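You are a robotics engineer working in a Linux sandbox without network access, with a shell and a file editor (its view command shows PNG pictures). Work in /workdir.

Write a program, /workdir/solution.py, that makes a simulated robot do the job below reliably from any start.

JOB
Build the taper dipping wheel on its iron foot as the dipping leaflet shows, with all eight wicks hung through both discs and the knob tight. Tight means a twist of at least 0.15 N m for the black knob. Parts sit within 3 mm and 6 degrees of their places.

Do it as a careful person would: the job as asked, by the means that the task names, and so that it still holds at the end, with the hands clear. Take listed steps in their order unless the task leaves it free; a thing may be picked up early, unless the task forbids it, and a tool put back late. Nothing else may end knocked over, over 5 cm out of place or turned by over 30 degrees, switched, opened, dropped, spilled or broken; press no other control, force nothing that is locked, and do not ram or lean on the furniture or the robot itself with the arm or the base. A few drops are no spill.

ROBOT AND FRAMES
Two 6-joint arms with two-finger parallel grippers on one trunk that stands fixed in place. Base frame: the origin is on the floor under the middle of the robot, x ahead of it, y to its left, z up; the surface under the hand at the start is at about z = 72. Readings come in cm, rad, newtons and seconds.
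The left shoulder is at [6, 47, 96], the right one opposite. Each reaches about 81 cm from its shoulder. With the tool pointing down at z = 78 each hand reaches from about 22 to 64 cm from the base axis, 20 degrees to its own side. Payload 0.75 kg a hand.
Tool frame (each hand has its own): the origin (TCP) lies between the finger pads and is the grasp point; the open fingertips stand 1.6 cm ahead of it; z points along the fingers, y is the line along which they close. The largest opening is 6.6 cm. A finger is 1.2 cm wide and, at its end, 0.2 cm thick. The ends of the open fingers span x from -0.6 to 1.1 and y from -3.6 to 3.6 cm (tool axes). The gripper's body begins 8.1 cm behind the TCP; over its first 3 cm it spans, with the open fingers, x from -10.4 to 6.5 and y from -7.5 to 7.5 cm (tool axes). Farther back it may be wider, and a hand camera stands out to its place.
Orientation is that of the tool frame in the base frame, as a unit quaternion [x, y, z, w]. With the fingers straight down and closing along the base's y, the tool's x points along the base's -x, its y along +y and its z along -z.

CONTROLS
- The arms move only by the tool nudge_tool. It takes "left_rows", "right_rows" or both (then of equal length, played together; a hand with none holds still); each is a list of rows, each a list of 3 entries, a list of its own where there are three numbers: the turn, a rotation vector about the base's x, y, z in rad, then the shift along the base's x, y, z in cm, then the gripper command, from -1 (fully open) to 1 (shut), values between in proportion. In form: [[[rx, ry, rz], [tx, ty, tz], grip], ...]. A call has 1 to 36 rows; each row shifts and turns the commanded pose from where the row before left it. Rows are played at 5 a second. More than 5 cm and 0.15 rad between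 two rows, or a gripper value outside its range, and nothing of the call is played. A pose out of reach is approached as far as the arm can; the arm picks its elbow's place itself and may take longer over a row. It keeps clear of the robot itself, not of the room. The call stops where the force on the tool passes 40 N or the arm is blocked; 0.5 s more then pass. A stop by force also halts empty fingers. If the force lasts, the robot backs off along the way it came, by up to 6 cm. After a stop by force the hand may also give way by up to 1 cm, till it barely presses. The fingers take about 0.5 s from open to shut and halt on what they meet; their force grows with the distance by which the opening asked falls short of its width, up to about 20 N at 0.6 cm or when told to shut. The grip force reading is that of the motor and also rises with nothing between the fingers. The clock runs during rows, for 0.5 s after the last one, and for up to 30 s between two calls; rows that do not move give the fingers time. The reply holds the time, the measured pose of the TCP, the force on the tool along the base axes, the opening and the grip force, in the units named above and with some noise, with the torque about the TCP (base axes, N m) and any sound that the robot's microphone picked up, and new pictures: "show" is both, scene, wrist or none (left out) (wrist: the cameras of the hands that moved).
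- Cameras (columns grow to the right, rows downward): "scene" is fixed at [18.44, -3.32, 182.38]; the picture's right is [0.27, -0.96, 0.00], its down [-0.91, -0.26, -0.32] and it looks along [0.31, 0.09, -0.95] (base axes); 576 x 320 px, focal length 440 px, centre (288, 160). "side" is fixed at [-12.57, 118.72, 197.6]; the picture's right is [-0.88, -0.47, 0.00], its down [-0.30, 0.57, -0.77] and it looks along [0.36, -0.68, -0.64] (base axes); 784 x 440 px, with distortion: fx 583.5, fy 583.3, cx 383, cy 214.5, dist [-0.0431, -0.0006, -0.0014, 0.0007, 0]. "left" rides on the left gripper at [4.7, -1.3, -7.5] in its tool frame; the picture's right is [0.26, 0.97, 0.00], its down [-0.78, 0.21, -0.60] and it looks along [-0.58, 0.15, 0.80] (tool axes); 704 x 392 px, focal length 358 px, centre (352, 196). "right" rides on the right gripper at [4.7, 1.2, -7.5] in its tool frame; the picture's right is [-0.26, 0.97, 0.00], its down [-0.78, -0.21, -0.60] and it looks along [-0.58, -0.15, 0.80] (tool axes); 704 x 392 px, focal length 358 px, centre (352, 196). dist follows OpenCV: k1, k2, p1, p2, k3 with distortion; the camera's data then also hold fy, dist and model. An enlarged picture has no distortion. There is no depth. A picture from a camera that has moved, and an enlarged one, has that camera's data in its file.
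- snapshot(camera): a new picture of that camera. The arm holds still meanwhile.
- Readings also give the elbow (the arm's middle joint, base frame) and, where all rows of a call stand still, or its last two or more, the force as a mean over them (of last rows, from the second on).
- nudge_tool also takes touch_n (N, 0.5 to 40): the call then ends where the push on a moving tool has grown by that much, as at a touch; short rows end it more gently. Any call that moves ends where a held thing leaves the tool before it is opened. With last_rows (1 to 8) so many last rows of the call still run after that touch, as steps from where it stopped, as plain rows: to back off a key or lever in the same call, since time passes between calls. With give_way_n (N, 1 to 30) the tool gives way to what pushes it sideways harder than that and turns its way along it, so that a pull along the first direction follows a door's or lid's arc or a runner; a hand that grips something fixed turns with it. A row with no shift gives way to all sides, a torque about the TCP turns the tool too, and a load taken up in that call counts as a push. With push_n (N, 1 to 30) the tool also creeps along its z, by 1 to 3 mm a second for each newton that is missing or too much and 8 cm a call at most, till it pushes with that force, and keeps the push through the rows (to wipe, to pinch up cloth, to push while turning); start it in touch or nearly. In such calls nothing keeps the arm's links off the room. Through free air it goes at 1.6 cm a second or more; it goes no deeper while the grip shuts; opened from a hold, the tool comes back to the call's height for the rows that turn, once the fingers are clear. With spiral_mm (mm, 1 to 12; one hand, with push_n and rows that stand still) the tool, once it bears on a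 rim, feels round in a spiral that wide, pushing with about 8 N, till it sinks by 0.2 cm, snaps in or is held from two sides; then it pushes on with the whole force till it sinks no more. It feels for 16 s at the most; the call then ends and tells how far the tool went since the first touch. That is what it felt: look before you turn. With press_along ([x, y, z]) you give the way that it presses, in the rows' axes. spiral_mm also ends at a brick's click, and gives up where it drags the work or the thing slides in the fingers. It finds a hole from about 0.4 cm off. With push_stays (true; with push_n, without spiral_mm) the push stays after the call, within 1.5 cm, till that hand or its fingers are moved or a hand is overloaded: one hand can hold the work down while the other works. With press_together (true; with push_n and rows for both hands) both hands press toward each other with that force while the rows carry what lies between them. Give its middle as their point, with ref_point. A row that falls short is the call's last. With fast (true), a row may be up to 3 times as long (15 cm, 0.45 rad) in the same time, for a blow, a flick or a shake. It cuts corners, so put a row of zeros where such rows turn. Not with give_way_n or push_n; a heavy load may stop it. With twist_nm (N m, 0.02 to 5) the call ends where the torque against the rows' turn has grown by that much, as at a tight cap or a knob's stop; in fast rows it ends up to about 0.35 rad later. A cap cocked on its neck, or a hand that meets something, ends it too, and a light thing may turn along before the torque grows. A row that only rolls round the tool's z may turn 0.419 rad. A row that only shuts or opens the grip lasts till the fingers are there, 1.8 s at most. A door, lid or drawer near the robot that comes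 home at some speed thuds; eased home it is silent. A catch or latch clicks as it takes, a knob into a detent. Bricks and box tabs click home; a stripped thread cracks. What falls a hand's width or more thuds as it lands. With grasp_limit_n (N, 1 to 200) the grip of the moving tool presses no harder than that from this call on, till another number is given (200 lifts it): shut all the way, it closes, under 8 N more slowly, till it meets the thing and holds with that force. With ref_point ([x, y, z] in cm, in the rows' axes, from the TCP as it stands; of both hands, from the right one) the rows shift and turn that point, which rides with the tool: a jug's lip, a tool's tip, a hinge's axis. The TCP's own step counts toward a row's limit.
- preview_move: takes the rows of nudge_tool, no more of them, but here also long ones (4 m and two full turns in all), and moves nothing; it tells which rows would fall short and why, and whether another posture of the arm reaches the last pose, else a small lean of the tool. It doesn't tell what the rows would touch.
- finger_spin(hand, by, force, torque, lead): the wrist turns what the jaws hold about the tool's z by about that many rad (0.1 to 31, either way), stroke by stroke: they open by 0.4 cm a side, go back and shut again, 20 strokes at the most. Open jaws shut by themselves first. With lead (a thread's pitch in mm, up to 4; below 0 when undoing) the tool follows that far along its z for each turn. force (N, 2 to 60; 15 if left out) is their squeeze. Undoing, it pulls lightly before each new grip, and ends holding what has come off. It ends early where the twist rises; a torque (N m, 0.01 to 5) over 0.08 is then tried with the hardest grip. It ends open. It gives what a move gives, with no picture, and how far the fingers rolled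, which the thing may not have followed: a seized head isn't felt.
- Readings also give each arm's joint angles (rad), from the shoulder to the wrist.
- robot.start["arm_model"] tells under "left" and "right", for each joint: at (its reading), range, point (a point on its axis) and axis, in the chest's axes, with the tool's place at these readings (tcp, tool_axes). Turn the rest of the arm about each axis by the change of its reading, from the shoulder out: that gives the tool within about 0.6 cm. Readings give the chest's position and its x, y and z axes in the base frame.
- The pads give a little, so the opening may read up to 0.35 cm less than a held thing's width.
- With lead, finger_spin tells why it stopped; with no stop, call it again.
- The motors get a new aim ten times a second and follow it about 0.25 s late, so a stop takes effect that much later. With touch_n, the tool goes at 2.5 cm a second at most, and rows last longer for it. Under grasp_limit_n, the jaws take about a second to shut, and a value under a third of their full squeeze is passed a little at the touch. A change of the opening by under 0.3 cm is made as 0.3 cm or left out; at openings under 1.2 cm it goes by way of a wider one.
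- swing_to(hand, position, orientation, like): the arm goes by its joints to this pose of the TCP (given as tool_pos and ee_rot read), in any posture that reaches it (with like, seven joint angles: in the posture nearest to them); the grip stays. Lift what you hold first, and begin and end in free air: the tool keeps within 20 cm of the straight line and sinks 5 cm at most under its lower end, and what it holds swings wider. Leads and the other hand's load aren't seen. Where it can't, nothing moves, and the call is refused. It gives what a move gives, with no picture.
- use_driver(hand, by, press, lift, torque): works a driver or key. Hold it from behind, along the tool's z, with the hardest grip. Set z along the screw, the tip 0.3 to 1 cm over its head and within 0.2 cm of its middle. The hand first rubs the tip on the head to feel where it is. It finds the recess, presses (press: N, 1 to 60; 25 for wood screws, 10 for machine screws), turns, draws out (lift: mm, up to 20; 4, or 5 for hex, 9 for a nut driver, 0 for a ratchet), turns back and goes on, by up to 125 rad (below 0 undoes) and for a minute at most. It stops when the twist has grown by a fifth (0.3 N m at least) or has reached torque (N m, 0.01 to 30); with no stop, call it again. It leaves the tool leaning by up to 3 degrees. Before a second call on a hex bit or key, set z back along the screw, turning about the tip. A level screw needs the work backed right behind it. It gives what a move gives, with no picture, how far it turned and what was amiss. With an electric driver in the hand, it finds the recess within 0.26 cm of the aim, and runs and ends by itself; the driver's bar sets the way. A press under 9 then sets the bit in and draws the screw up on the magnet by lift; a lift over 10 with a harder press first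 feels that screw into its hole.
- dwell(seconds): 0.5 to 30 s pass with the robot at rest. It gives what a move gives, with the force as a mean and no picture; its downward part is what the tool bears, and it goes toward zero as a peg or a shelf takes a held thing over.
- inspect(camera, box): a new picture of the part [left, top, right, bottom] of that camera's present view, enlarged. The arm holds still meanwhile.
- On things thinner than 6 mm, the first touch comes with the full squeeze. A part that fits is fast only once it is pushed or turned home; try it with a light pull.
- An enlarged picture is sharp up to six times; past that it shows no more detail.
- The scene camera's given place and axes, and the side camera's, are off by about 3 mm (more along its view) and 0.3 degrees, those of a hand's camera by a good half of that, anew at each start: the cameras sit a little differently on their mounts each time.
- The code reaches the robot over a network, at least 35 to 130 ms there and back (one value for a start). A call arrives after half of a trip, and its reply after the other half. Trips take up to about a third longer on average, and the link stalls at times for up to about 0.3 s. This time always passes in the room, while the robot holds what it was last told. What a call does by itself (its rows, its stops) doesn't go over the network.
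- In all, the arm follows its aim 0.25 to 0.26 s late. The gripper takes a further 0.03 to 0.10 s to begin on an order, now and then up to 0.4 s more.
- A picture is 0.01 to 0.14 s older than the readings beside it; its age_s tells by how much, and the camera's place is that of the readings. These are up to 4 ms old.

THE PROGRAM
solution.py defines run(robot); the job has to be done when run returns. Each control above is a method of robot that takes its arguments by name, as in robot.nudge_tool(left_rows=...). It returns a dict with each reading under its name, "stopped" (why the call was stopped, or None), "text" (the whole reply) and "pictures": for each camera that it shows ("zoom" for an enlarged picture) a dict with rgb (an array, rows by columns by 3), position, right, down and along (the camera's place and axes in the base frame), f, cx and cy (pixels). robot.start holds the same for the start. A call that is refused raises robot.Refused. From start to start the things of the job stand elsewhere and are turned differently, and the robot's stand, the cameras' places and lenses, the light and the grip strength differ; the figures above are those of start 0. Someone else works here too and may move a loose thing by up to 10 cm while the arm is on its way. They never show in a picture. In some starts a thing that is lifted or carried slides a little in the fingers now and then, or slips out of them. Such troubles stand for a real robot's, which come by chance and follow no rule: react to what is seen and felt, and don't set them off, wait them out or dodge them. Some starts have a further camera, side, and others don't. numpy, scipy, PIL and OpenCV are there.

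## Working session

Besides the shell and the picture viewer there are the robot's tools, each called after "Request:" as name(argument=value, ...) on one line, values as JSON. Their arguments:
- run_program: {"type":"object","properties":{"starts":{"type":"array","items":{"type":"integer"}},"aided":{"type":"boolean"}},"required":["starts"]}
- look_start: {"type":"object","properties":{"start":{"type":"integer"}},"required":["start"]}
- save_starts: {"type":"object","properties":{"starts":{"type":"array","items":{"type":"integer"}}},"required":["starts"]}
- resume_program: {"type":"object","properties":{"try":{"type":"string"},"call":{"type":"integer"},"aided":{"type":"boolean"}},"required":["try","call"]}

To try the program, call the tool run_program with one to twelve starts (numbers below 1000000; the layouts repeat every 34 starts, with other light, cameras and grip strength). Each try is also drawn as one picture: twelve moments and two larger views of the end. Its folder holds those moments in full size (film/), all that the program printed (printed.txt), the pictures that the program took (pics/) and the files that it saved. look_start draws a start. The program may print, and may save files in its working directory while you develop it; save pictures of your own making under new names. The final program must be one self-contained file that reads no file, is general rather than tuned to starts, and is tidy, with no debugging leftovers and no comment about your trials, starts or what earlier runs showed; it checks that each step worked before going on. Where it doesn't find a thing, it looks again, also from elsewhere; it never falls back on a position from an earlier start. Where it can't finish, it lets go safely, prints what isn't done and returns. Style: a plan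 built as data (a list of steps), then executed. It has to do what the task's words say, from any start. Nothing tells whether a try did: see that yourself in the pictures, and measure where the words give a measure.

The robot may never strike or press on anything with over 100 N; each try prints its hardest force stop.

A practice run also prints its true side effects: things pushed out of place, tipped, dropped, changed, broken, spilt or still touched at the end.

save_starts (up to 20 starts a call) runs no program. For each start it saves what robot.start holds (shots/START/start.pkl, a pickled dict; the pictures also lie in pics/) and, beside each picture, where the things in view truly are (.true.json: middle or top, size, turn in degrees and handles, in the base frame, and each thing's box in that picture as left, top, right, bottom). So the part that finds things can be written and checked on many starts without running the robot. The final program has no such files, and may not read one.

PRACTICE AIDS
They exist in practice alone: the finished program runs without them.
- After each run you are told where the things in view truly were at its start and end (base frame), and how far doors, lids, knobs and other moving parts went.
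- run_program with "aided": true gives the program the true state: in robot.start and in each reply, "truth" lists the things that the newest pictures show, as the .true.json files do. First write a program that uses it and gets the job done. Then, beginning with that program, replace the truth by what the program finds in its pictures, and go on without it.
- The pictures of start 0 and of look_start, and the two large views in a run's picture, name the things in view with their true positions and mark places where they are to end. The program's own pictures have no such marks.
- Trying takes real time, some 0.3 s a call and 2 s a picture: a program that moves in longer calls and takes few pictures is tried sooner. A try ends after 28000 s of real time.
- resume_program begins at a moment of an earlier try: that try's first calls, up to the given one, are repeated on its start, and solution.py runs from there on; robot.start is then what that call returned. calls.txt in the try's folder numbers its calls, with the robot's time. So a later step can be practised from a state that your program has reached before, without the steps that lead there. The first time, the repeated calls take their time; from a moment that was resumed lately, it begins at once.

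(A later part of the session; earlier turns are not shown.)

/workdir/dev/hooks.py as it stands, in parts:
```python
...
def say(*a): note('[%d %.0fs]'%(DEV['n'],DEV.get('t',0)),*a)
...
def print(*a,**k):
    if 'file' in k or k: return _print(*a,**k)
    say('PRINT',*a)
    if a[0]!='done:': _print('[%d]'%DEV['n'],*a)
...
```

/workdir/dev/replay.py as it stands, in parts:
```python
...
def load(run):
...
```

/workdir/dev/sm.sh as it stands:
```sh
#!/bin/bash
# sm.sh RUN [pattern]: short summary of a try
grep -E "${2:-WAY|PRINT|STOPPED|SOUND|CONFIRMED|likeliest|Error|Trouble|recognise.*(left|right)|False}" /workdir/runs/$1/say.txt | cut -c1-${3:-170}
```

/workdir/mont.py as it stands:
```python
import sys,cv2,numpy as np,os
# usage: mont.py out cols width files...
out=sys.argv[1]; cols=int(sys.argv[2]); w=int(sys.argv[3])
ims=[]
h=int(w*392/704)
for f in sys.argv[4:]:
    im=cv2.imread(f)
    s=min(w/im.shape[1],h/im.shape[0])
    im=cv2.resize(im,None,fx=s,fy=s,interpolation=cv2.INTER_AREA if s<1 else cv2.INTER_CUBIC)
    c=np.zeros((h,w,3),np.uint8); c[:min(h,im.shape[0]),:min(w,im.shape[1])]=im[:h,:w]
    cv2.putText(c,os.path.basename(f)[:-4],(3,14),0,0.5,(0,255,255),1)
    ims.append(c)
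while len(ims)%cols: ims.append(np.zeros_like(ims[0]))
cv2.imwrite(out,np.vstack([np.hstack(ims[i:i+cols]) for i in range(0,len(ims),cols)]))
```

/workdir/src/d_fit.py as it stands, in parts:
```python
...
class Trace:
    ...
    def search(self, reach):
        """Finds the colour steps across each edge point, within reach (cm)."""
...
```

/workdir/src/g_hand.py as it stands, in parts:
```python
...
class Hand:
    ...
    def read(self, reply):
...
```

```bash
cd /workdir && P="PRINT|STOPPED|SOUND|likeliest|INHAND|Error|False|wind.*TIGHT"; for s in 0 7 15 16; do echo "== $s"; dev/sm.sh 017_start$s "$P" 190 | grep -v "done:" | grep -v "recognise scene"| head -42; done
```

```text
== 0
[40 61s] likeliest post True least 0.64 ['0.86/4', '0.80/3', '0.86/5'] err [ 0.17 -0.01 -0.13] yaw -0.9 tilt 2.3/2
[43 69s] INHAND post [ 0.35  0.25 -2.69 -0.21]
[88 158s] INHAND sleeve [-0.04  0.15  0.02 17.82]
[109 206s] likeliest sleeve True least 0.66 ['0.81/0', '0.82/1', '0.83/3'] err [ 0.3  -0.25 -0.14] yaw -2.5 tilt 1.3/179
[117 221s] slide to 7.20 False rel [ 0.2  -0.29  8.22] rot [-0.7 -0.9 -0.2] [0.9 1.2 8.9]
[124 234s] slide to 7.20 False rel [ 0.34 -0.25  8.2 ] rot [-0.7 -0.9  0.2] [1.8 2.1 7.4]
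[136 255s] slide to 7.20 False rel [ 0.23 -0.22  8.18] rot [-0.5 -0.7  0.1] [-2.5 -2.4  8.8]
[143 271s] slide to 7.20 False rel [ 0.3  -0.28  8.16] rot [-0.8 -1.  -0.4] [ 0.3  1.1 10.3]
[144 273s] PRINT sleeve: the sleeve does not go in
[161 304s] slide to 7.20 False rel [ 0.29 -0.41  8.16] rot [-0.9 -1.  -0.5] [ 4.4  6.  11.3]
[168 319s] slide to 7.20 False rel [ 0.26 -0.17  8.14] rot [-0.7 -0.8 -0. ] [2.5 2.4 9.4]
[179 340s] slide to 7.20 False rel [ 0.31 -0.31  8.18] rot [-1.  -1.2  0. ] [0.7 0.8 9.3]
[186 356s] slide to 7.20 False rel [ 0.21 -0.21  8.17] rot [-0.7 -0.8  0.1] [ 0.2 -0.5  8.1]
[187 358s] PRINT sleeve: the sleeve does not go in
[214 412s] likeliest sleeve True least 0.76 ['0.90/1', '0.91/1', '0.90/1'] err [ 0.06  0.02 -0.16] yaw 1.4 tilt 0.4/180
[220 424s] slide to 7.20 False rel [0.28 0.35 8.15] rot [ 0.9 -0.6  0. ] [ 3.2  2.9 10.2]
[228 438s] INHAND sleeve [-0.01  0.11  0.   -0.32]
[228 438s] slide to 7.20 False rel [0.5  0.39 8.31] rot [ 1.2 -1.4  0.2] [ 4.9  4.7 11.9]
[234 452s] INHAND sleeve [-0.04  0.05  0.01  0.3 ]
[237 456s] INHAND sleeve [-0.01  0.05  0.01 -0.32]
[237 456s] slide to 7.20 False rel [0.6  0.26 8.33] rot [ 1.2 -1.  -0.2] [ 6.   5.4 11.1]
[432 882s] INHAND wick [ 0.33 -0.25  0.12  0.43]
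[436 894s] glance False 5 az 29 offset [10.46  0.52]
[438 898s] glance False 2 az -0 offset [10.45  0.51]
[441 908s] INHAND wick [-0.28  0.21 -0.11 -0.41]
[502 1042s] INHAND knob [ 0.01  0.02 -0.06  0.32]
[729 1414s] wind right TIGHT lean 28 [-0.09 -0.05  0.    0.06  0.26  0.4 ] w 3.23 [([46.9, 0.1, 88.5], 7.0), ([47.0, 0.0, 73.7], -90.0)]
[746 1459s] PRINT stopped: not seen in place: sleeve
== 7
[67 110s] likeliest red disc True least 0.58 ['0.78/0', '0.78/0', '0.78/1'] err [-0.36 -0.14  0.05] yaw -0.4 tilt 0.1/0
[76 125s] slide to 9.20 False rel [ 0.29 -0.35 10.38] rot [-1.1 -0.8 -0.1] [-2.2 -1.2  7.3]
[381 753s] glance False 2 az 13 offset [2.53 0.27]
[383 758s] PRINT knob: the knob cannot be seen over its seat
[425 835s] recognise right rack [ 68.13 -51.64] False ['0.11/1', '0.11/2', '0.11/4', '0.10/1'] 
[428 839s] recognise right rack [ 49.56 -50.14] False ['0.05/0', '0.09/2', '0.06/0', '0.08/0'] 
[431 842s] recognise right rack [ 35.34 -49.09] False ['0.11/0', '0.11/1', '0.17/2', '0.09/0'] 
[431 842s] PRINT knob: the rack is nowhere to be seen
TypeError: 'NoneType' object is not subscriptable
== 15
[241 526s] likeliest wick True least 0.73 ['0.75/3', '0.71/3', '0.74/4'] err [ 1.06  0.53 -0.31] yaw -6.7 tilt 7.6/0
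[243 531s] glance False 6 az 15 offset [10.17  0.1 ]
[245 539s] likeliest wick True least 0.58 ['0.74/2', '0.71/1', '0.70/3'] err [-2.34  3.57  1.75] yaw -1.3 tilt 47.3/0
[247 547s] likeliest wick True least 0.58 ['0.42/1', '0.63/1', '0.72/3'] err [ 0.67 -0.17  0.54] yaw 4.8 tilt 22.8/0
[247 547s] PRINT wick: the wick cannot be seen over its seat
[274 601s] recognise right rack [41.85 26.77] False ['0.24/12', '0.32/7', '0.14/3', '0.26/1'] 
[280 608s] recognise right rack [41.63 27.82] False ['0.38/11', '0.43/3', '0.34/8', '0.40/4'] 
[281 608s] recognise right rack [38.41 42.17] False ['0.24/2', '0.21/4', '0.42/3', '0.24/0'] 
[294 634s] recognise right rack [ 75.83 -24.38] False ['0.11/0', '0.22/1', '0.14/0', '0.23/0'] 
[301 646s] recognise right rack [ 74.54 -31.96] False ['0.23/2', '0.16/4', '0.09/0', '0.15/1'] 
[301 646s] PRINT wick: the rack is nowhere to be seen
TypeError: 'NoneType' object is not subscriptable
== 16
[74 124s] PRINT red disc: the red disc is not where it was
[98 172s] likeliest red disc True least 0.58 ['0.80/0', '0.80/0', '0.80/1'] err [0.28 0.05 0.06] yaw 0.3 tilt 0.2/0
[369 744s] INHAND knob [-0.04  0.13  0.07  0.45]
[600 1126s] wind left TIGHT lean 42 [-0.02  0.17  0.25] w 3.16 [([52.1, 0.1, 88.5], -25.0), ([52.0, 0.0, 73.7], -90.0)]
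[616 1156s] PRINT stopped: not seen in place: sleeve
```

```bash
cd /workdir && awk '/^\[(3[5-9]|4[0-9]|10[5-9]|11[0-9]|12[0-4]) /{p=1} /^\[(5[0-9]|125) /{p=0} p' runs/017_start0/say.txt | cut -c1-200 | head -90
```

```text
[37 50s] took post 1.34
[40 61s] likeliest post True least 0.64 ['0.86/4', '0.80/3', '0.86/5'] err [ 0.17 -0.01 -0.13] yaw -0.9 tilt 2.3/2
[40 61s] study right reach 0.54 0.1s
      post         ok  share 0.87 n 133 moved [-0.09 -0.06  0.06] 0.2deg  err [ 0.1  -0.08 -0.06] yaw -0.8 tilt 2.2/2
      foot         ok  share 0.75 n 134 moved [ 0.01  0.02 -0.  ] 0.0deg  err [ 0.05 -0.03 -0.02] yaw 0.1 tilt 0.1/0
[40 61s] glance True 2 az 109 offset [2.03 0.56]
[42 67s] study right reach 0.46 0.1s
      post         ok  share 0.87 n 129 moved [-0.05  0.12 -0.05] 0.4deg  err [ 0.07  0.01 -0.12] yaw -0.6 tilt 2.2/2
      foot         ok  share 0.84 n 135 moved [-0.01  0.    0.  ] 0.1deg  err [ 0.05 -0.03 -0.02] yaw -0.0 tilt 0.0/0
[42 67s] glance True 2 az 19 offset [1.98 0.58]
[42 67s] sighted doubt 0.020 rel [0.49 0.31 1.98] rot [ 0.5 -2.1  0.4]
[43 69s] INHAND post [ 0.35  0.25 -2.69 -0.21]
[49 76s] lined up rel [ 0.12 -0.19  2.83] rot [-0.3 -0.1 -0.1]
[107 199s] study left reach 0.56 0.1s
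      sleeve       ok  share 0.75 n 130 moved [ 0.02 -0.07 -0.15] 3.3deg  err [ 0.06 -0.29 -0.24] yaw -1.1 tilt 3.4/179
      post         ok  share 0.89 n  88 moved [-0.    0.02  0.01] 0.6deg  err [ 0.03 -0.01 -0.07] yaw 0.5 tilt 0.3/0
[107 199s] glance True 2 az -109 offset [10.69  0.12]
[109 206s] likeliest sleeve True least 0.66 ['0.81/0', '0.82/1', '0.83/3'] err [ 0.3  -0.25 -0.14] yaw -2.5 tilt 1.3/179
[109 206s] study left reach 0.72 0.1s
      sleeve       ok  share 0.86 n  54 moved [ 0.04  0.03 -0.05] 0.8deg  err [ 0.33 -0.22 -0.19] yaw -1.7 tilt 1.1/179
      post         ok  share 0.80 n  91 moved [-0.03  0.03  0.01] 0.4deg  err [-0.01 -0.01 -0.06] yaw 0.2 tilt 0.2/0
[109 206s] glance True 2 az -34 offset [10.73  0.21]
[111 213s] study left reach 0.47 0.1s
      sleeve       ok  share 0.69 n 134 moved [-0.21  0.14  0.09] 7.1deg  err [ 0.12 -0.07 -0.1 ] yaw -8.8 tilt 1.1/179
      post         ok  share 0.87 n  90 moved [ 0.02 -0.   -0.  ] 0.1deg  err [ 0.01 -0.01 -0.07] yaw 0.3 tilt 0.2/0
[111 213s] glance True 2 az -109 offset [10.82  0.1 ]
[111 213s] sighted doubt 0.036 rel [-0.04  0.07 10.82] rot [ 0.8 -0.3 -8.1]
[116 220s] lined up rel [-0.01  0.05  8.77] rot [ 0.3 -0.1 -0.1]
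[117 221s] slide to 7.20 False rel [ 0.2  -0.29  8.22] rot [-0.7 -0.9 -0.2] [0.9 1.2 8.9]
[120 224s] study left reach 0.58 0.1s
      sleeve       ok  share 0.79 n 142 moved [-0.01  0.   -0.04] 2.8deg  err [ 0.08 -0.11 -0.1 ] yaw -6.2 tilt 0.4/179
      post         ok  share 0.90 n  90 moved [0.02 0.03 0.01] 1.4deg  err [ 0.05  0.03 -0.07] yaw 0.4 tilt 0.3/0
[120 224s] glance True 2 az -109 offset [10.93  0.25]
[122 230s] study left reach 0.42 0.1s
      sleeve       ok  share 0.89 n  59 moved [-0.01  0.04  0.03] 0.2deg  err [ 0.07 -0.07 -0.06] yaw -6.4 tilt 0.5/179
      post         ok  share 0.81 n  93 moved [-0.03  0.   -0.  ] 0.3deg  err [ 0.01  0.01 -0.07] yaw 0.3 tilt 0.3/0
      red disc     ok  share 0.95 n  29 moved [-0.04 -0.01 -0.01] 0.5deg  err [-0.01  0.02 -0.03] yaw 0.8 tilt 0.3/0
[122 230s] glance True 3 az -34 offset [10.97  0.35]
[122 230s] sighted doubt 0.037 rel [ 0.26 -0.22 10.97] rot [-0.1 -0.3  1.4]
[123 232s] lined up rel [-0.01 -0.    8.72] rot [-0.  -0.   0.1]
[124 234s] slide to 7.20 False rel [ 0.34 -0.25  8.2 ] rot [-0.7 -0.9  0.2] [1.8 2.1 7.4]
[127 241s] study left reach 0.58 0.1s
      sleeve       ok  share 0.75 n 140 moved [-0.03 -0.03  0.01] 0.5deg  err [ 0.06 -0.06 -0.09] yaw -6.5 tilt 0.5/179
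      post         ok  share 0.90 n  90 moved [0.03 0.01 0.01] 1.8deg  err [ 0.04  0.02 -0.08] yaw 0.0 tilt 0.3/0
[127 241s] glance True 2 az -109 offset [11.04  0.43]
[129 246s] study left reach 0.42 0.1s
      sleeve       ok  share 0.86 n  57 moved [-0.    0.04  0.01] 0.3deg  err [ 0.05 -0.02 -0.08] yaw -6.7 tilt 0.7/179
      post         ok  share 0.82 n  94 moved [-0.03  0.01  0.  ] 0.4deg  err [ 0.01  0.02 -0.07] yaw -0.3 tilt 0.3/0
      red disc     ok  share 0.98 n  30 moved [-0.04  0.   -0.01] 0.3deg  err [-0.01  0.03 -0.03] yaw 0.8 tilt 0.3/0
[129 246s] glance True 3 az -33 offset [11.05  0.49]
[129 246s] sighted doubt 0.037 rel [ 0.4  -0.23 11.05] rot [-0.3 -0.5 -0.4]
[135 253s] lined up rel [ 0.14 -0.07  8.93] rot [-0.3 -0.3 -0.2]
[136 255s] slide to 7.20 False rel [ 0.23 -0.22  8.18] rot [-0.5 -0.7  0.1] [-2.5 -2.4  8.8]
[139 262s] study left reach 0.58 0.1s
      sleeve       ok  share 0.74 n 141 moved [-0.05 -0.06 -0.03] 1.0deg  err [ 0.02 -0.06 -0.15] yaw -6.5 tilt 0.7/179
      post         ok  share 0.89 n  90 moved [0.   0.02 0.01] 1.7deg  err [ 0.01  0.06 -0.07] yaw 0.1 tilt 0.3/0
[139 262s] glance True 2 az -109 offset [10.97  0.33]
[141 268s] study left reach 0.42 0.1s
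      sleeve       ok  share 0.86 n  65 moved [-0.    0.04  0.02] 0.3deg  err [ 0.02 -0.02 -0.14] yaw -6.7 tilt 0.9/179
      post         ok  share 0.83 n  94 moved [-0.02 -0.   -0.01] 0.3deg  err [-0.02  0.04 -0.08] yaw -0.2 tilt 0.2/0
      red disc     ok  share 0.95 n  29 moved [-0.04 -0.01 -0.01] 0.1deg  err [-0.04  0.05 -0.03] yaw 1.1 tilt 0.3/0
[141 268s] glance True 3 az -34 offset [10.99  0.43]
[141 268s] sighted doubt 0.037 rel [ 0.39 -0.11 10.99] rot [ 0.1 -0.7  0.5]
[142 269s] lined up rel [ 0.02 -0.03  8.78] rot [-0.2  0.1  0.1]
[143 271s] slide to 7.20 False rel [ 0.3  -0.28  8.16] rot [-0.8 -1.  -0.4] [ 0.3  1.1 10.3]
[144 273s] PRINT sleeve: the sleeve does not go in
[147 277s] study left reach 0.46 0.1s
      foot         ok  share 0.79 n 128 moved [ 0.05 -0.08 -0.  ] 0.8deg  err [ 0.   -0.02 -0.  ] yaw -0.1 tilt 0.1/0
      red disc     ok  share 0.82 n 474 moved [-0.02 -0.04 -0.01] 0.3deg  err [-0.06  0.02 -0.04] yaw -0.0 tilt 0.1/0
[149 282s] study left reach 0.62 0.3s
      rack         ok  share 0.81 n 325 moved [ 0.01 -0.01 -0.  ] 0.0deg  err [ 0.01 -0.03  0.01] yaw -0.1 tilt 0.1/0
      wick         ok  share 0.68 n  39 moved [-0.02  0.01 -0.01] 0.2deg  err [-0.05 -0.01  0.08] yaw -0.1 tilt 0.2/0
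      wick         ok  share 0.79 n  39 moved [-0.1   0.03 -0.01] 0.4deg  err [-0.1  -0.04  0.08] yaw -0.1 tilt 0.4/0
      wick         ok  share 0.73 n  39 moved [-0.09  0.   -0.01] 0.1deg  err [-0.08 -0.03  0.08] yaw -0.1 tilt 0.1/0
      wick         ok  share 0.71 n  38 moved [-0.12 -0.03 -0.01] 0.0deg  err [-0.1  -0.06  0.08] yaw -0.1 tilt 0.1/0
      wick         ok  share 0.71 n  21 moved [-0.05  0.01 -0.01] 0.2deg  err [-0.06 -0.05  0.09] yaw -0.1 tilt 0.2/0
      wick         ok  share 0.81 n  21 moved [-0.03  0.04 -0.  ] 0.3deg  err [-0.02 -0.03  0.09] yaw -0.1 tilt 0.3/0
      wick         ok  share 0.75 n  21 moved [-0.06 -0.02 -0.01] 0.1deg  err [-0.04 -0.06  0.09] yaw -0.1 tilt 0.1/0
[149 282s] WAY sleeve right lean 30 drop 0.0
[152 290s] study left reach 0.58 0.1s
      sleeve       ok  share 0.71 n 141 moved [-0.   -0.03 -0.02] 1.8deg  err [ 0.12 -0.07 -0.14] yaw -4.6 tilt 0.3/179
      post         ok  share 0.90 n  90 moved [-0.01  0.03  0.01] 2.1deg  err [ 0.03  0.05 -0.07] yaw -0.0 tilt 0.4/0
[152 290s] glance True 2 az -109 offset [11.07  0.24]
[154 295s] study left reach 0.43 0.1s
      sleeve       ok  share 0.82 n  88 moved [-0.01  0.04  0.06] 1.3deg  err [ 0.09 -0.02 -0.09] yaw -5.8 tilt 0.3/179
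      post         ok  share 0.82 n  94 moved [-0.02  0.01  0.  ] 0.3deg  err [-0.    0.02 -0.07] yaw -0.1 tilt 0.2/0
      red disc     ok  share 0.91 n  27 moved [-0.05 -0.01 -0.02] 0.3deg  err [-0.03  0.02 -0.03] yaw 1.0 tilt 0.4/0
[154 295s] glance True 3 az -49 offset [11.13  0.26]
[154 295s] sighted doubt 0.043 rel [ 0.17  0.22 11.13] rot [-0.4  0.2 -0.7]
[160 302s] lined up rel [ 0.12 -0.02  8.8 ] rot [-0.2 -0.2  0.1]
```

```bash
cd /workdir && cd runs && ls 017_start0/v01[012]* 017_start15/v02[34]* 017_start7/v03[78]* | tr '\n' ' '
```

```text
017_start0/v0100_034.jpg 017_start0/v0107_035.jpg 017_start0/v0109_036.jpg 017_start0/v0109_037.jpg 017_start0/v0111_038.jpg 017_start0/v0120_039.jpg 017_start0/v0122_040.jpg 017_start0/v0127_041.jpg 017_start0/v0129_042.jpg 017_start15/v0231_067.jpg 017_start15/v0239_068.jpg 017_start15/v0241_069.jpg 017_start15/v0241_070.jpg 017_start15/v0243_071.jpg 017_start15/v0245_072.jpg 017_start15/v0245_073.jpg 017_start15/v0247_074.jpg 017_start15/v0247_075.jpg 017_start7/v0375_097.jpg 017_start7/v0377_098.jpg 017_start7/v0379_099.jpg 017_start7/v0381_100.jpg 017_start7/v0383_101.jpg 017_start7/v0386_102.jpg 017_start7/v0388_103.jpg 
```

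```bash
cd /workdir && python3 mont.py /tmp/m.png 3 600 runs/017_start0/v0107_035.jpg runs/017_start0/v0109_037.jpg runs/017_start0/v0111_038.jpg runs/017_start15/v0239_068.jpg runs/017_start15/v0241_070.jpg runs/017_start15/v0245_073.jpg runs/017_start7/v0375_097.jpg runs/017_start7/v0379_099.jpg runs/017_start7/v0381_100.jpg; awk '/^\[(23[5-9]|24[0-7]) /{p=1} /^\[(248|249|25.) /{p=0} p' runs/017_start15/say.txt | cut -c1-150 | grep -vE "^      (wick|foot|red|post).*tilt 0\.[0-9]" | head -40;  awk '/^\[(37[0-9]) /{p=1} /^\[(384|385|386) /{p=0} p' runs/017_start7/say.txt | cut -c1-150; grep -A6 -E "^\[(49|50|51|52) " runs/017_start0/say.txt | cut -c1-150 | head -12
```

```text
[235 505s] took wick 1.33
[239 520s] study right reach 0.87 0.3s
      blue disc    ok  share 0.80 n 186 moved [-0.04  0.03 -0.02] 0.4deg  err [ 0.36 -0.07 -0.08] yaw -0.7 tilt 0.4/0
[239 520s] glance True 6 az 120 offset [10.34  0.29]
[241 526s] likeliest wick True least 0.73 ['0.75/3', '0.71/3', '0.74/4'] err [ 1.06  0.53 -0.31] yaw -6.7 tilt 7.6/0
[241 526s] study right reach 1.16 0.2s
      wick         ok  share 0.79 n  78 moved [ 0.01  0.04 -0.02] 1.6deg  err [ 1.15  0.65 -0.35] yaw -7.6 tilt 8.9/0
      blue disc    ok  share 0.77 n 221 moved [ 0.01 -0.01  0.  ] 0.1deg  err [ 0.36 -0.08 -0.08] yaw -0.7 tilt 0.4/0
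[241 526s] glance True 5 az 44 offset [10.16  0.11]
[243 531s] study right reach 0.74 0.5s
      wick         NO  share 0.12 n  82 moved [ 0.01 -0.01 -0.01] 0.0deg  err [ 1.16  0.64 -0.35] yaw -7.6 tilt 8.9/0
      blue disc    ok  share 0.77 n 209 moved [ 0.   -0.02 -0.01] 0.1deg  err [ 0.37 -0.09 -0.09] yaw -0.6 tilt 0.3/0
[243 531s] glance False 6 az 15 offset [10.17  0.1 ]
[245 539s] likeliest wick True least 0.58 ['0.74/2', '0.71/1', '0.70/3'] err [-2.34  3.57  1.75] yaw -1.3 tilt 47.3/0
[245 539s] study right reach 1.83 0.3s
      wick         ok  share 0.70 n  62 moved [-0.13 -0.29 -0.08] 4.4deg  err [-2.37  3.61  1.78] yaw -1.6 tilt 45.5/0
      blue disc    ok  share 0.80 n 225 moved [ 0.01  0.01 -0.01] 0.1deg  err [ 0.38 -0.09 -0.1 ] yaw -0.6 tilt 0.4/0
[245 539s] glance True 7 az 105 offset [13.77  9.15]
[247 547s] likeliest wick True least 0.58 ['0.42/1', '0.63/1', '0.72/3'] err [ 0.67 -0.17  0.54] yaw 4.8 tilt 22.8/0
[247 547s] study right reach 2.11 0.3s
      wick         ok  share 0.79 n  68 moved [ 0.32  0.06 -0.22] 1.9deg  err [ 0.98 -0.11  0.32] yaw 2.9 tilt 22.6/0
      blue disc    ok  share 0.79 n 214 moved [ 0.   -0.01 -0.  ] 0.1deg  err [ 0.38 -0.1  -0.1 ] yaw -0.6 tilt 0.3/0
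[247 547s] glance True 7 az -0 offset [11.19  2.16]
[247 547s] PRINT wick: the wick cannot be seen over its seat
[371 721s] took knob 3.17
[375 735s] study right reach 0.87 0.3s
      knob         ok  share 0.86 n 122 moved [-0.04  0.05  0.08] 0.7deg  err [-0.56  0.04  0.02] yaw -1.2 tilt 0.7/1
      post         NO  share 0.39 n  16 moved [ 0.01 -0.   -0.01] 0.5deg  err [-0.57 -0.04 -0.03] yaw -1.2 tilt 0.3/0
      blue disc    ok  share 0.90 n  44 moved [ 0.02 -0.03 -0.02] 0.5deg  err [-0.56 -0.03  0.01] yaw -2.1 tilt 0.4/0
      white keeper ok  share 0.91 n 314 moved [ 0.02 -0.07 -0.  ] 0.7deg  err [-0.55 -0.08  0.08] yaw 0.2 tilt 0.2/0
[375 735s] glance True 3 az 88 offset [2.5  0.16]
[377 741s] study right reach 0.82 0.2s
      knob         ok  share 0.90 n  88 moved [-0.01 -0.06  0.03] 0.1deg  err [-0.57 -0.01  0.05] yaw -1.3 tilt 0.6/1
      post         ok  share 0.64 n  16 moved [-0.  0.  0.] 0.2deg  err [-0.58 -0.01 -0.03] yaw -1.2 tilt 0.2/0
      blue disc    ok  share 0.94 n  63 moved [-0.01  0.02 -0.01] 0.2deg  err [-0.57 -0.01  0.01] yaw -2.2 tilt 0.3/0
      white keeper ok  share 0.84 n 315 moved [-0.01  0.02 -0.01] 0.1deg  err [-0.56 -0.05  0.07] yaw 0.1 tilt 0.2/0
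[377 741s] glance True 4 az 28 offset [2.53 0.27]
[379 747s] study right reach 0.75 0.3s
      knob         ok  share 0.85 n 122 moved [ 0.   -0.02 -0.  ] 0.1deg  err [-0.57 -0.03  0.05] yaw -1.2 tilt 0.6/1
      post         NO  share 0.34 n  16 moved [ 0.   -0.01 -0.  ] 0.1deg  err [-0.58 -0.03 -0.03] yaw -1.1 tilt 0.2/0
      blue disc    ok  share 0.93 n  47 moved [ 0.   -0.01 -0.  ] 0.1deg  err [-0.56 -0.02  0.01] yaw -2.1 tilt 0.3/0
      white keeper ok  share 0.90 n 314 moved [ 0.   -0.02  0.  ] 0.2deg  err [-0.56 -0.07  0.07] yaw 0.2 tilt 0.2/0
[379 747s] glance True 3 az 88 offset [2.53 0.27]
[381 753s] study right reach 0.81 0.1s
      blue disc    ok  share 0.88 n  60 moved [-0.01  0.   -0.  ] 0.0deg  err [-0.57 -0.02  0.01] yaw -2.1 tilt 0.3/0
      white keeper ok  share 0.83 n 258 moved [-0.01  0.01  0.  ] 0.0deg  err [-0.57 -0.06  0.07] yaw 0.2 tilt 0.2/0
[381 753s] glance False 2 az 13 offset [2.53 0.27]
[383 758s] study right reach 0.74 0.3s
      knob         ok  share 0.85 n 122 moved [ 0. -0. -0.] 0.1deg  err [-0.58 -0.03  0.05] yaw -1.2 tilt 0.6/1
      post         NO  share 0.37 n  16 moved [ 0.  0. -0.] 0.0deg  err [-0.59 -0.02 -0.03] yaw -1.1 tilt 0.2/0
      blue disc    ok  share 0.92 n  45 moved [-0. -0. -0.] 0.0deg  err [-0.57 -0.02  0.  ] yaw -2.1 tilt 0.3/0
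      white keeper ok  share 0.92 n 314 moved [ 0. -0. -0.] 0.0deg  err [-0.57 -0.07  0.07] yaw 0.3 tilt 0.2/0
[383 758s] glance True 3 az 87 offset [2.53 0.27]
[383 758s] PRINT knob: the knob cannot be seen over its seat
[49 76s] lined up rel [ 0.12 -0.19  2.83] rot [-0.3 -0.1 -0.1]
[50 78s] slide to 0.75 True rel [ 0.07 -0.01  0.82] rot [ 0.1 -0.  -0.1] [ 1.2 -0.5  2. ]
[51 78s] study right reach 0.51 0.1s
      post         ok  share 0.88 n 170 moved [-0.16  0.04  0.04] 0.6deg  err [ 0.02 -0.02 -0.03] yaw 0.3 tilt 0.5/1
      foot         ok  share 0.84 n 179 moved [ 0.02  0.01 -0.  ] 0.0deg  err [ 0.07 -0.01 -0.02] yaw 0.0 tilt 0.1/0
[51 78s] glance True 2 az 19 offset [0.86 0.1 ]
[52 80s] slide to 0.00 True rel [ 0.04 -0.05  0.1 ] rot [-0.  0.  0.] [ 1.3 -1.4  2.4]
[55 84s] study left reach 0.52 0.0s
      post         ok  share 0.87 n  64 moved [ 0.   -0.02  0.  ] 0.3deg  err [ 0.09 -0.04 -0.09] yaw -0.3 tilt 0.2/0
[55 84s] CONFIRMED post rel [-0.   -0.01  0.01] rot [ 0.   0.1 -0.2] err [ 0.09 -0.04 -0.09] yaw -0.3 tilt 0.2/0
[55 84s] PRINT done: stand the post in the foot
[55 84s] WAY red disc right lean 28 drop 0.0
```

View /tmp/m.png

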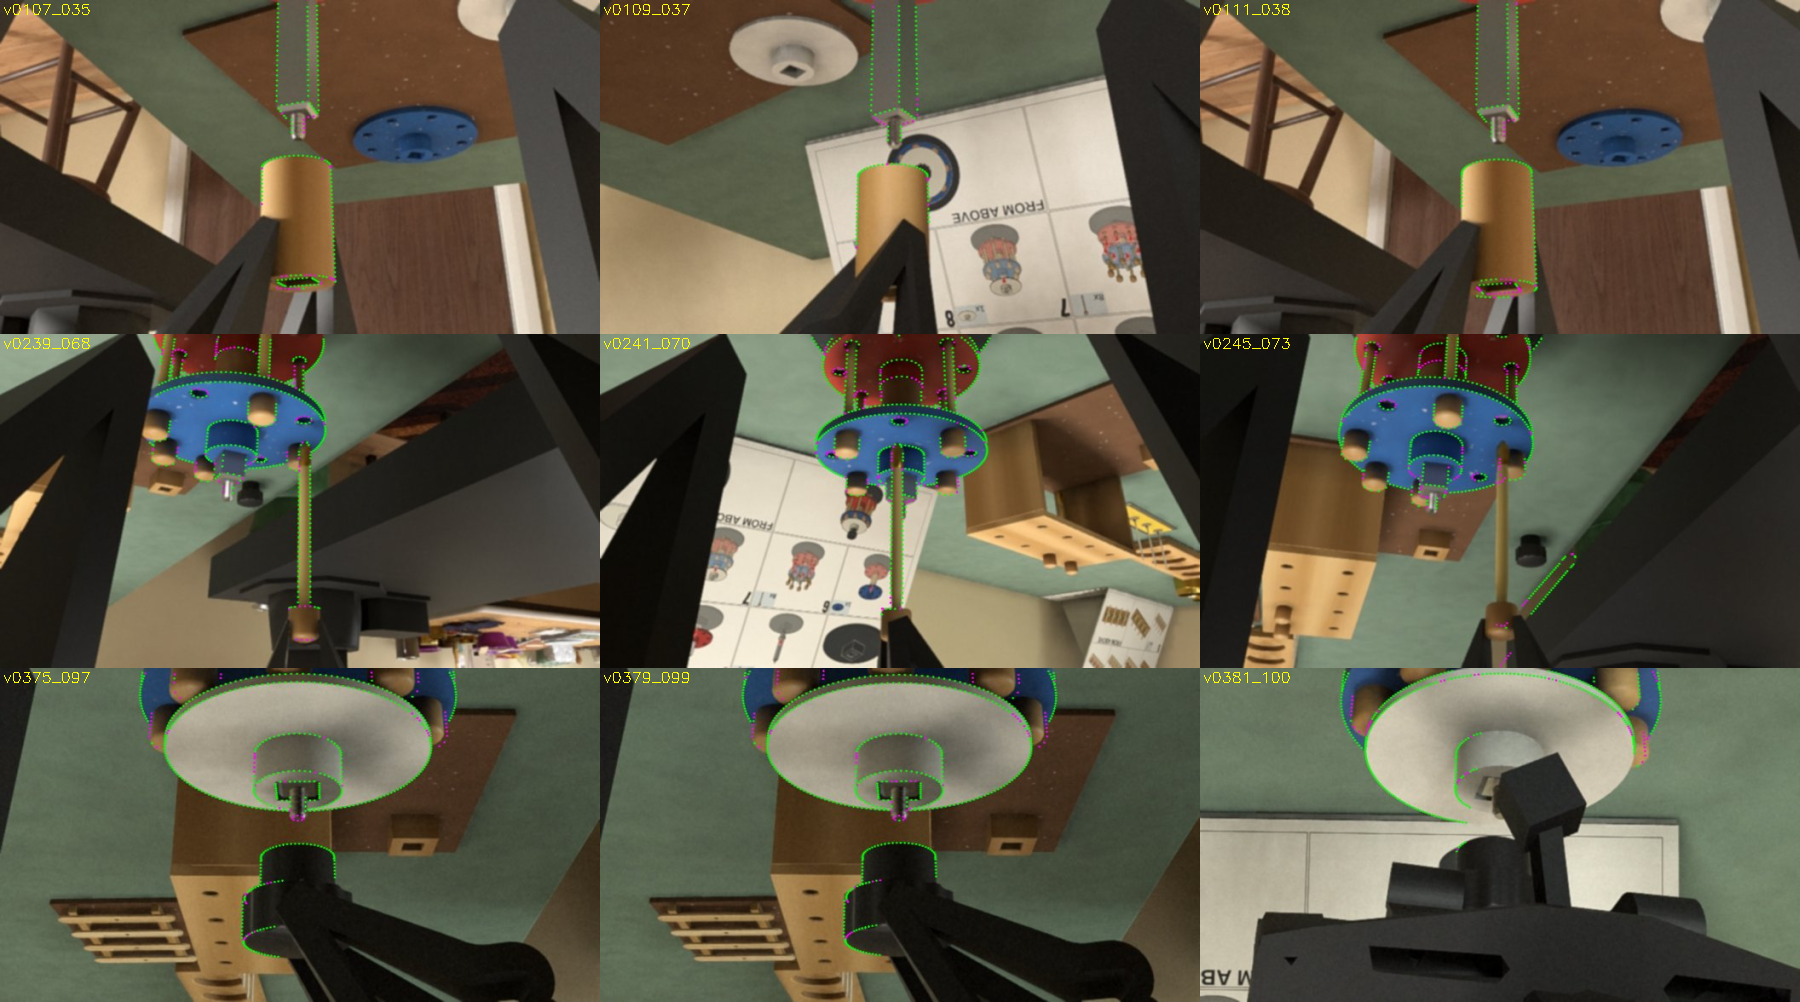

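```bash
cd /workdir && cat > /tmp/slide.py <<'E'
import pickle,sys,numpy as np
from scipy.spatial.transform import Rotation as R
np.set_printoptions(precision=2,suppress=True)
for run in sys.argv[1:]:
    l=pickle.load(open('/workdir/runs/%s/log.pkl'%run,'rb')); out=[]; prev={}
    for n,(name,kw,r) in enumerate(l['calls'],1):
        if name!='nudge_tool' or not r.get('truth'): continue
        for s in('left','right'):
            if s+'_rows' not in kw: continue
            if kw[s+'_rows'][-1][2]<.99: prev.pop(s,None); continue
            p=np.array(r[s+'_tool_pos']); Rm=R.from_quat(r[s+'_ee_rot']).as_matrix()
            if s in prev: ts=[t for t in r['truth'] if t['name']==prev[s][0]]
            else: ts=[t for t in r['truth'] if any(k in t['name'] for k in('post','disc','sleeve','wick','knob')) and 'board' not in t['name']]
            if not ts: continue
            t=min(ts,key=lambda t:np.linalg.norm((np.array(t['centre'])-p)*[1,1,.3])); d=t['centre'][2]-p[2]
            if s in prev and abs(d-prev[s][1])>.55: out.append('%d %s dz %.1f rows %d move %s w %.2f F %.0f'%(n,t['name'].split()[-1],d-prev[s][1],len(kw[s+'_rows']),np.sum([x[1] for x in kw[s+'_rows']],0).round(0),r[s+'_gripper_width'],r[s+'_grasp_force']))
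            prev[s]=(t['name'],d)
    print(run); [print('   ',o) for o in out[:12]]
E
python3 /tmp/slide.py 013_start0 013_start4 013_start7 013_start12 017_start0 017_start7 017_start15 017_start16
```

```text
013_start0
    147 disc dz -0.6 rows 26 move [-0. 34. 16.] w 2.86 F 20
013_start4
    36 post dz -3.1 rows 6 move [ 0. -0.  5.] w 1.30 F 33
    50 post dz 1.7 rows 5 move [-1.  0. -1.] w 1.41 F 32
    53 post dz 0.7 rows 3 move [0. 0. 0.] w 1.42 F 33
    55 post dz 1.3 rows 7 move [ 1.  1. -6.] w 1.40 F 33
    109 post dz 1.2 rows 28 move [-2.  1. -5.] w 1.31 F 33
    133 disc dz -0.7 rows 23 move [ 6. 17. 16.] w 2.86 F 33
    181 disc dz -1.0 rows 30 move [12. 34. 17.] w 2.87 F 33
    225 wick dz -0.9 rows 36 move [  3. -27.  -0.] w 1.33 F 33
    348 wick dz 1.8 rows 36 move [  5. -27.  28.] w 1.33 F 33
    349 wick dz -2.1 rows 20 move [ -9.  -9. -29.] w 1.33 F 33
013_start7
    40 post dz -0.6 rows 23 move [  5. -35.   1.] w 1.31 F 33
    330 wick dz -1.1 rows 18 move [ -4. -36.  -0.] w 1.33 F 33
013_start12
    78 disc dz -0.7 rows 16 move [ 2. 18. 16.] w 2.80 F 31
    288 wick dz -0.7 rows 18 move [ -5. -38.   0.] w 1.35 F 31
017_start0
    37 post dz -2.8 rows 6 move [ 0. -0.  4.] w 1.34 F 20
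    88 sleeve dz -1.1 rows 36 move [-31.  19.   0.] w 2.62 F 20
    261 disc dz -0.6 rows 27 move [ 0. 34. 16.] w 2.86 F 21
    431 wick dz 2.1 rows 36 move [  7. -23.  30.] w 1.34 F 20
    432 wick dz -2.3 rows 23 move [-12. -14. -32.] w 1.34 F 20
017_start7
    39 post dz -0.7 rows 24 move [  5. -35.   2.] w 1.31 F 33
    308 wick dz -1.0 rows 18 move [ -4. -36.  -0.] w 1.33 F 33
    373 knob dz -1.0 rows 19 move [ 16. -26.  16.] w 3.17 F 32
017_start15
017_start16
    255 wick dz 1.6 rows 36 move [  1. -20.  23.] w 1.36 F 32
    256 wick dz -1.8 rows 17 move [ -7.  -7. -25.] w 1.36 F 32
    350 disc dz -0.6 rows 18 move [-16.  30.  13.] w 2.81 F 32
```

```bash
cd /workdir && cat > /tmp/lift.py <<'E'
import pickle,sys,numpy as np,re
np.set_printoptions(precision=2,suppress=True)
for run in sys.argv[1:]:
    try: l=pickle.load(open('/workdir/runs/%s/log.pkl'%run,'rb')); n=int(re.search(r'\[(\d+) \d+s\] took post',open('/workdir/runs/%s/say.txt'%run).read())[1])
    except Exception as e: continue
    print(run)
    for k in (n-2,n-1,n,n+1):
        name,kw,r=l['calls'][k-1]; T={t['name']:t for t in r.get('truth') or []}; p=T.get('square post',{}); rk=T.get('wick rack board',{})
        print('   ',k,name[:5],[len(v) for a,v in kw.items() if 'rows' in a],r.get('left_tool_pos'),'F',r.get('left_wrist_force'),'w',r.get('left_gripper_width'),r.get('left_grasp_force'),'post',p.get('centre'),p.get('yaw'),p.get('tilt'),'rack',rk.get('centre'),rk.get('tilt'))
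E
python3 /tmp/lift.py 013_start0 013_start4 013_start7 017_start0 017_start15 017_start16 012_start4 011_start4
```

```text
013_start0
    34 nudge [5] [40.72, 36.06, 84.18] F [0.9, 0.2, 3.3] w 2.91 0.0 post [41.0, 36.0, 79.9] -90.0 0 rack [47.0, 31.0, 77.4] 0
    35 nudge [3] [40.73, 36.02, 84.19] F [0.5, -0.1, 1.7] w 1.34 19.9 post [41.0, 36.0, 79.9] -90.0 0 rack [47.0, 31.0, 77.4] 0
    36 nudge [6] [40.7, 36.06, 87.5] F [1.4, -0.7, -6.4] w 1.34 20.2 post [41.0, 36.0, 83.2] -90.0 0 rack [47.0, 31.0, 77.4] 0
    37 nudge [21] [46.93, 0.22, 88.17] F [-7.7, 8.2, -0.3] w 1.34 20.2 post [47.0, -0.1, 84.0] -90.0 0 rack None None
013_start4
    34 nudge [4] [40.25, 35.51, 84.16] F [1.9, -1.2, 2.9] w 2.9 0.1 post [40.6, 35.4, 79.9] -89.0 0 rack [46.7, 30.5, 77.4] 0
    35 nudge [3] [40.25, 35.53, 84.13] F [1.8, -3.2, 4.7] w 1.31 32.9 post [40.6, 35.4, 79.9] -89.0 0 rack [46.7, 30.5, 77.4] 0
    36 nudge [6] [40.17, 35.47, 87.38] F [-0.2, -0.1, -5.4] w 1.3 33.2 post [40.6, 35.4, 80.1] -89.0 0 rack [46.7, 30.5, 77.4] 0
    37 nudge [36] [46.7, 1.1, 90.91] F [-8.9, 7.5, -1.3] w 1.3 32.6 post [46.1, 0.0, 83.1] 90.0 6 rack None None
013_start7
    37 nudge [2] [49.88, 33.62, 83.79] F [-2.8, 0.3, 1.4] w 2.9 0.1 post [49.9, 35.2, 79.9] -93.0 0 rack [55.6, 29.9, 77.4] 0
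    38 nudge [3] [49.88, 33.63, 83.79] F [-1.0, 2.1, 0.9] w 1.31 33.6 post [49.9, 35.2, 79.9] -93.0 0 rack [55.6, 29.9, 77.4] 0
    39 nudge [6] [49.95, 33.66, 87.28] F [3.2, -1.8, -5.4] w 1.31 32.9 post [50.0, 35.2, 83.3] -94.0 0 rack [55.6, 29.9, 77.4] 0
    40 nudge [23] [54.93, -1.32, 88.48] F [-6.2, 9.6, 1.2] w 1.31 32.6 post [56.7, -0.1, 83.9] 180.0 0 rack None None
017_start0
    35 nudge [2] [40.66, 36.14, 84.09] F [4.0, -0.9, -3.7] w 2.91 0.0 post [41.0, 36.0, 79.9] -90.0 0 rack [47.0, 31.0, 77.4] 0
    36 nudge [3] [40.63, 36.15, 84.09] F [7.1, -1.3, 1.3] w 1.33 20.6 post [40.9, 36.0, 79.9] -90.0 0 rack [47.0, 31.0, 77.4] 0
    37 nudge [6] [40.7, 36.19, 87.34] F [-0.3, -0.7, -6.8] w 1.34 20.0 post [41.0, 36.1, 80.4] -90.0 0 rack [47.0, 31.0, 77.4] 0
    38 nudge [21] [46.97, 0.5, 89.57] F [-8.8, 7.3, 0.2] w 1.34 20.1 post [47.2, 0.2, 82.8] -89.0 2 rack None None
017_start15
    34 nudge [5] [31.74, 40.99, 84.03] F [1.7, 0.2, 3.0] w 2.91 0.1 post [31.6, 40.6, 79.9] -91.0 0 rack [37.5, 35.5, 77.4] 0
    35 nudge [3] [31.73, 41.03, 83.99] F [-1.1, -0.5, 3.4] w 1.3 32.6 post [31.6, 40.6, 79.9] -91.0 0 rack [37.5, 35.5, 77.4] 0
    36 nudge [6] [31.71, 41.09, 87.48] F [0.1, -0.2, -5.4] w 1.3 33.1 post [31.6, 40.6, 83.4] -91.0 0 rack [37.5, 35.5, 77.4] 0
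    37 nudge [22] [37.36, 5.88, 89.36] F [-5.8, 7.0, -0.6] w 1.3 33.0 post [36.9, 5.0, 85.3] 180.0 0 rack None None
017_start16
    54 nudge [5] [45.66, 34.53, 84.42] F [7.5, -5.0, -4.2] w 2.9 0.1 post [45.6, 34.9, 79.9] -85.0 0 rack [52.0, 30.5, 77.4] 0
    55 nudge [3] [45.66, 34.53, 84.42] F [5.1, -3.8, 0.2] w 1.33 31.7 post [45.6, 34.9, 79.9] -85.0 0 rack [52.0, 30.5, 77.4] 0
    56 nudge [6] [45.67, 34.48, 87.77] F [0.5, -0.1, -5.8] w 1.33 31.9 post [45.6, 34.9, 83.2] -85.0 0 rack [52.0, 30.5, 77.4] 0
    57 nudge [36] [48.67, 5.57, 90.55] F [-8.4, 5.7, -0.3] w 1.33 31.7 post [46.8, 5.6, 86.2] 102.0 28 rack None None
011_start4
    36 nudge [2] [40.18, 35.53, 84.06] F [1.7, -1.8, -3.7] w 2.9 0.0 post [40.6, 35.4, 79.9] -89.0 0 rack [46.7, 30.5, 77.4] 0
    37 nudge [3] [40.19, 35.53, 84.08] F [1.7, -0.3, 0.4] w 1.32 32.7 post [40.6, 35.4, 79.9] -89.0 0 rack [46.7, 30.5, 77.4] 0
    38 nudge [6] [40.22, 35.48, 87.42] F [0.1, -0.5, -5.7] w 1.32 33.2 post [40.6, 35.4, 83.2] -88.0 0 rack [46.7, 30.5, 77.4] 0
    39 nudge [36] [46.82, 1.26, 90.88] F [-8.5, 8.0, -0.1] w 1.32 32.7 post [46.5, 0.6, 86.1] 89.0 1 rack None None
```

```bash
cd /workdir && awk '/^\[(20[5-9]|2[1-4][0-9]) /{p=1} /^\[(25.|26.) /{p=0} p' runs/017_start0/say.txt | grep -vE "study|glance|red disc|foot" | cut -c1-140 | head -50; awk '/^\[(6[5-9]|7[0-9]|8[0-3]) /{p=1} /^\[(8[5-9]|9.) /{p=0} p' runs/017_start7/say.txt | grep -vE "study|glance|foot" | cut -c1-140 | head -40
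```

```text
      sleeve       ok  share 0.77 n 221 moved [-0.01  0.04 -0.04] 0.4deg  err [-0.12  0.16 -0.02] yaw 4.0 tilt 0.3/180
[209 397s] took sleeve 2.67
      sleeve       ok  share 0.71 n 126 moved [ 0.07 -0.07 -0.13] 4.5deg  err [-0.12 -0.21 -0.27] yaw 1.5 tilt 3.5/180
      post         ok  share 0.87 n  89 moved [-0.01  0.04  0.01] 2.2deg  err [-0.05  0.09 -0.06] yaw 0.1 tilt 0.5/0
[214 412s] likeliest sleeve True least 0.76 ['0.90/1', '0.91/1', '0.90/1'] err [ 0.06  0.02 -0.16] yaw 1.4 tilt 0.4/180
      sleeve       ok  share 0.92 n  50 moved [ 0.01 -0.    0.01] 0.3deg  err [ 0.06  0.02 -0.15] yaw 1.6 tilt 0.7/180
      post         ok  share 0.81 n  93 moved [-0.01  0.04  0.  ] 0.5deg  err [-0.08  0.08 -0.06] yaw -0.2 tilt 0.2/0
      sleeve       ok  share 0.69 n 136 moved [-0.12  0.08  0.06] 6.6deg  err [-0.02  0.06 -0.09] yaw -4.8 tilt 0.7/180
      post         ok  share 0.86 n  90 moved [ 0.02 -0.   -0.  ] 0.2deg  err [-0.05  0.08 -0.06] yaw 0.0 tilt 0.2/0
[216 418s] sighted doubt 0.035 rel [-0.02  0.01 11.02] rot [ 0.5  0.4 -9.8]
[219 422s] lined up rel [-0.01 -0.06  8.84] rot [-0.1  0.   0.2]
[220 424s] slide to 7.20 False rel [0.28 0.35 8.15] rot [ 0.9 -0.6  0. ] [ 3.2  2.9 10.2]
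      sleeve       ok  share 0.77 n 135 moved [-0.08 -0.05 -0.05] 1.6deg  err [ 0.05  0.03 -0.12] yaw -3.6 tilt 0.3/179
      post         ok  share 0.89 n  91 moved [-0.01  0.03  0.01] 1.9deg  err [-0.04  0.11 -0.06] yaw -0.0 tilt 0.4/0
      sleeve       ok  share 0.86 n  70 moved [-0.    0.06  0.03] 0.2deg  err [ 0.04  0.08 -0.09] yaw -3.7 tilt 0.5/179
      post         ok  share 0.83 n  94 moved [-0.02  0.02 -0.  ] 0.4deg  err [-0.08  0.1  -0.06] yaw -0.3 tilt 0.3/0
[225 433s] sighted doubt 0.037 rel [ 0.28  0.29 11.12] rot [ 0.5 -0.4  1.6]
[227 436s] lined up rel [-0.06  0.05  8.61] rot [-0.   0.2 -0. ]
[228 438s] INHAND sleeve [-0.01  0.11  0.   -0.32]
[228 438s] slide to 7.20 False rel [0.5  0.39 8.31] rot [ 1.2 -1.4  0.2] [ 4.9  4.7 11.9]
      sleeve       ok  share 0.77 n 139 moved [ 0.04 -0.07  0.  ] 1.7deg  err [ 0.06  0.03 -0.15] yaw -4.6 tilt 1.3/178
      post         ok  share 0.89 n  90 moved [0.   0.02 0.01] 0.6deg  err [-0.06  0.14 -0.06] yaw 0.7 tilt 0.4/0
      sleeve       ok  share 0.86 n  70 moved [0.   0.05 0.03] 0.3deg  err [ 0.05  0.07 -0.12] yaw -4.8 tilt 1.4/178
      post         ok  share 0.81 n  93 moved [-0.02  0.01 -0.  ] 0.4deg  err [-0.09  0.13 -0.06] yaw 0.4 tilt 0.3/0
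[233 451s] sighted doubt 0.036 rel [ 0.36  0.27 11.09] rot [ 0.4 -1.6 -0.2]
[234 452s] INHAND sleeve [-0.04  0.05  0.01  0.3 ]
[236 454s] lined up rel [-0.03  0.07  8.82] rot [ 0.1 -0.2  0.1]
[237 456s] INHAND sleeve [-0.01  0.05  0.01 -0.32]
[237 456s] slide to 7.20 False rel [0.6  0.26 8.33] rot [ 1.2 -1.  -0.2] [ 6.   5.4 11.1]
      sleeve       ok  share 0.79 n 136 moved [-0.05 -0.04 -0.02] 0.7deg  err [-0.05  0.01 -0.11] yaw -4.6 tilt 1.1/179
      post         ok  share 0.91 n  90 moved [-0.01  0.02  0.01] 0.3deg  err [-0.08  0.17 -0.06] yaw 0.3 tilt 0.4/0
      sleeve       ok  share 0.85 n  69 moved [0.01 0.05 0.03] 0.3deg  err [ 0.05  0.05 -0.08] yaw -4.7 tilt 1.2/179
      post         ok  share 0.81 n  93 moved [-0.01  0.   -0.  ] 0.4deg  err [-0.11  0.15 -0.06] yaw -0.0 tilt 0.3/0
[242 469s] sighted doubt 0.036 rel [ 0.52  0.17 10.93] rot [ 1.2 -0.5  0.3]
[245 473s] lined up rel [ 0.01 -0.04  8.8 ] rot [-0.  -0.  -0.2]
[246 475s] slide to 7.20 True rel [0.13 0.05 7.34] rot [ 0.1 -0.1  0. ] [0.4 1.1 2.4]
      sleeve       ok  share 0.91 n  93 moved [-0.02 -0.02 -0.  ] 0.1deg  err [ 0.04  0.06 -0.08] yaw -5.0 tilt 0.3/180
      post         ok  share 0.91 n  69 moved [-0.   -0.    0.01] 1.3deg  err [-0.1   0.2  -0.06] yaw -0.6 tilt 0.5/0
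      red disc     ok  share 0.82 n 422 moved [ 0.01  0.01 -0.21] 0.1deg  err [-0.51 -0.08 -0.27] yaw -0.2 tilt 0.3/0
      post         ok  share 0.81 n 140 moved [-0.05  0.13  0.03] 1.4deg  err [-0.5   0.3  -0.01] yaw 1.1 tilt 1.4/0
[67 110s] likeliest red disc True least 0.58 ['0.78/0', '0.78/0', '0.78/1'] err [-0.36 -0.14  0.05] yaw -0.4 tilt 0.1/0
      red disc     ok  share 0.81 n 379 moved [-0.12  0.21 -0.1 ] 0.3deg  err [-0.48  0.06 -0.05] yaw -0.1 tilt 0.1/0
      post         ok  share 0.78 n 149 moved [-0.1  -0.03  0.01] 1.3deg  err [-0.59  0.11  0.  ] yaw 0.7 tilt 0.2/0
      red disc     ok  share 0.82 n 421 moved [-0.05 -0.04  0.01] 0.1deg  err [-0.53  0.02 -0.04] yaw -0.1 tilt 0.2/0
      post         ok  share 0.70 n 142 moved [ 0.02 -0.02 -0.01] 0.1deg  err [-0.56  0.08 -0.01] yaw 0.7 tilt 0.2/0
[69 116s] sighted doubt 0.035 rel [ 0.01 -0.   14.12] rot [-0.1 -0.3 -0.8]
[75 123s] lined up rel [ 0.12  0.05 10.99] rot [ 0.1 -0.2  0.2]
[76 125s] slide to 9.20 False rel [ 0.29 -0.35 10.38] rot [-1.1 -0.8 -0.1] [-2.2 -1.2  7.3]
      red disc     ok  share 0.81 n 416 moved [ 0.   -0.12 -0.12] 0.2deg  err [-0.53 -0.05 -0.14] yaw 0.4 tilt 0.9/1
      post         ok  share 0.86 n 146 moved [-0.01  0.1   0.02] 0.4deg  err [-0.55  0.21 -0.01] yaw 1.1 tilt 0.5/0
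      red disc     ok  share 0.78 n 375 moved [0.02 0.07 0.12] 0.0deg  err [-0.52  0.02 -0.02] yaw 0.4 tilt 0.9/1
      post         ok  share 0.72 n 146 moved [ 0.01 -0.13 -0.02] 0.5deg  err [-0.54  0.04 -0.03] yaw 0.8 tilt 0.2/0
[81 134s] sighted doubt 0.038 rel [ 0.29 -0.51 14.27] rot [-1.  -0.5 -0.5]
```

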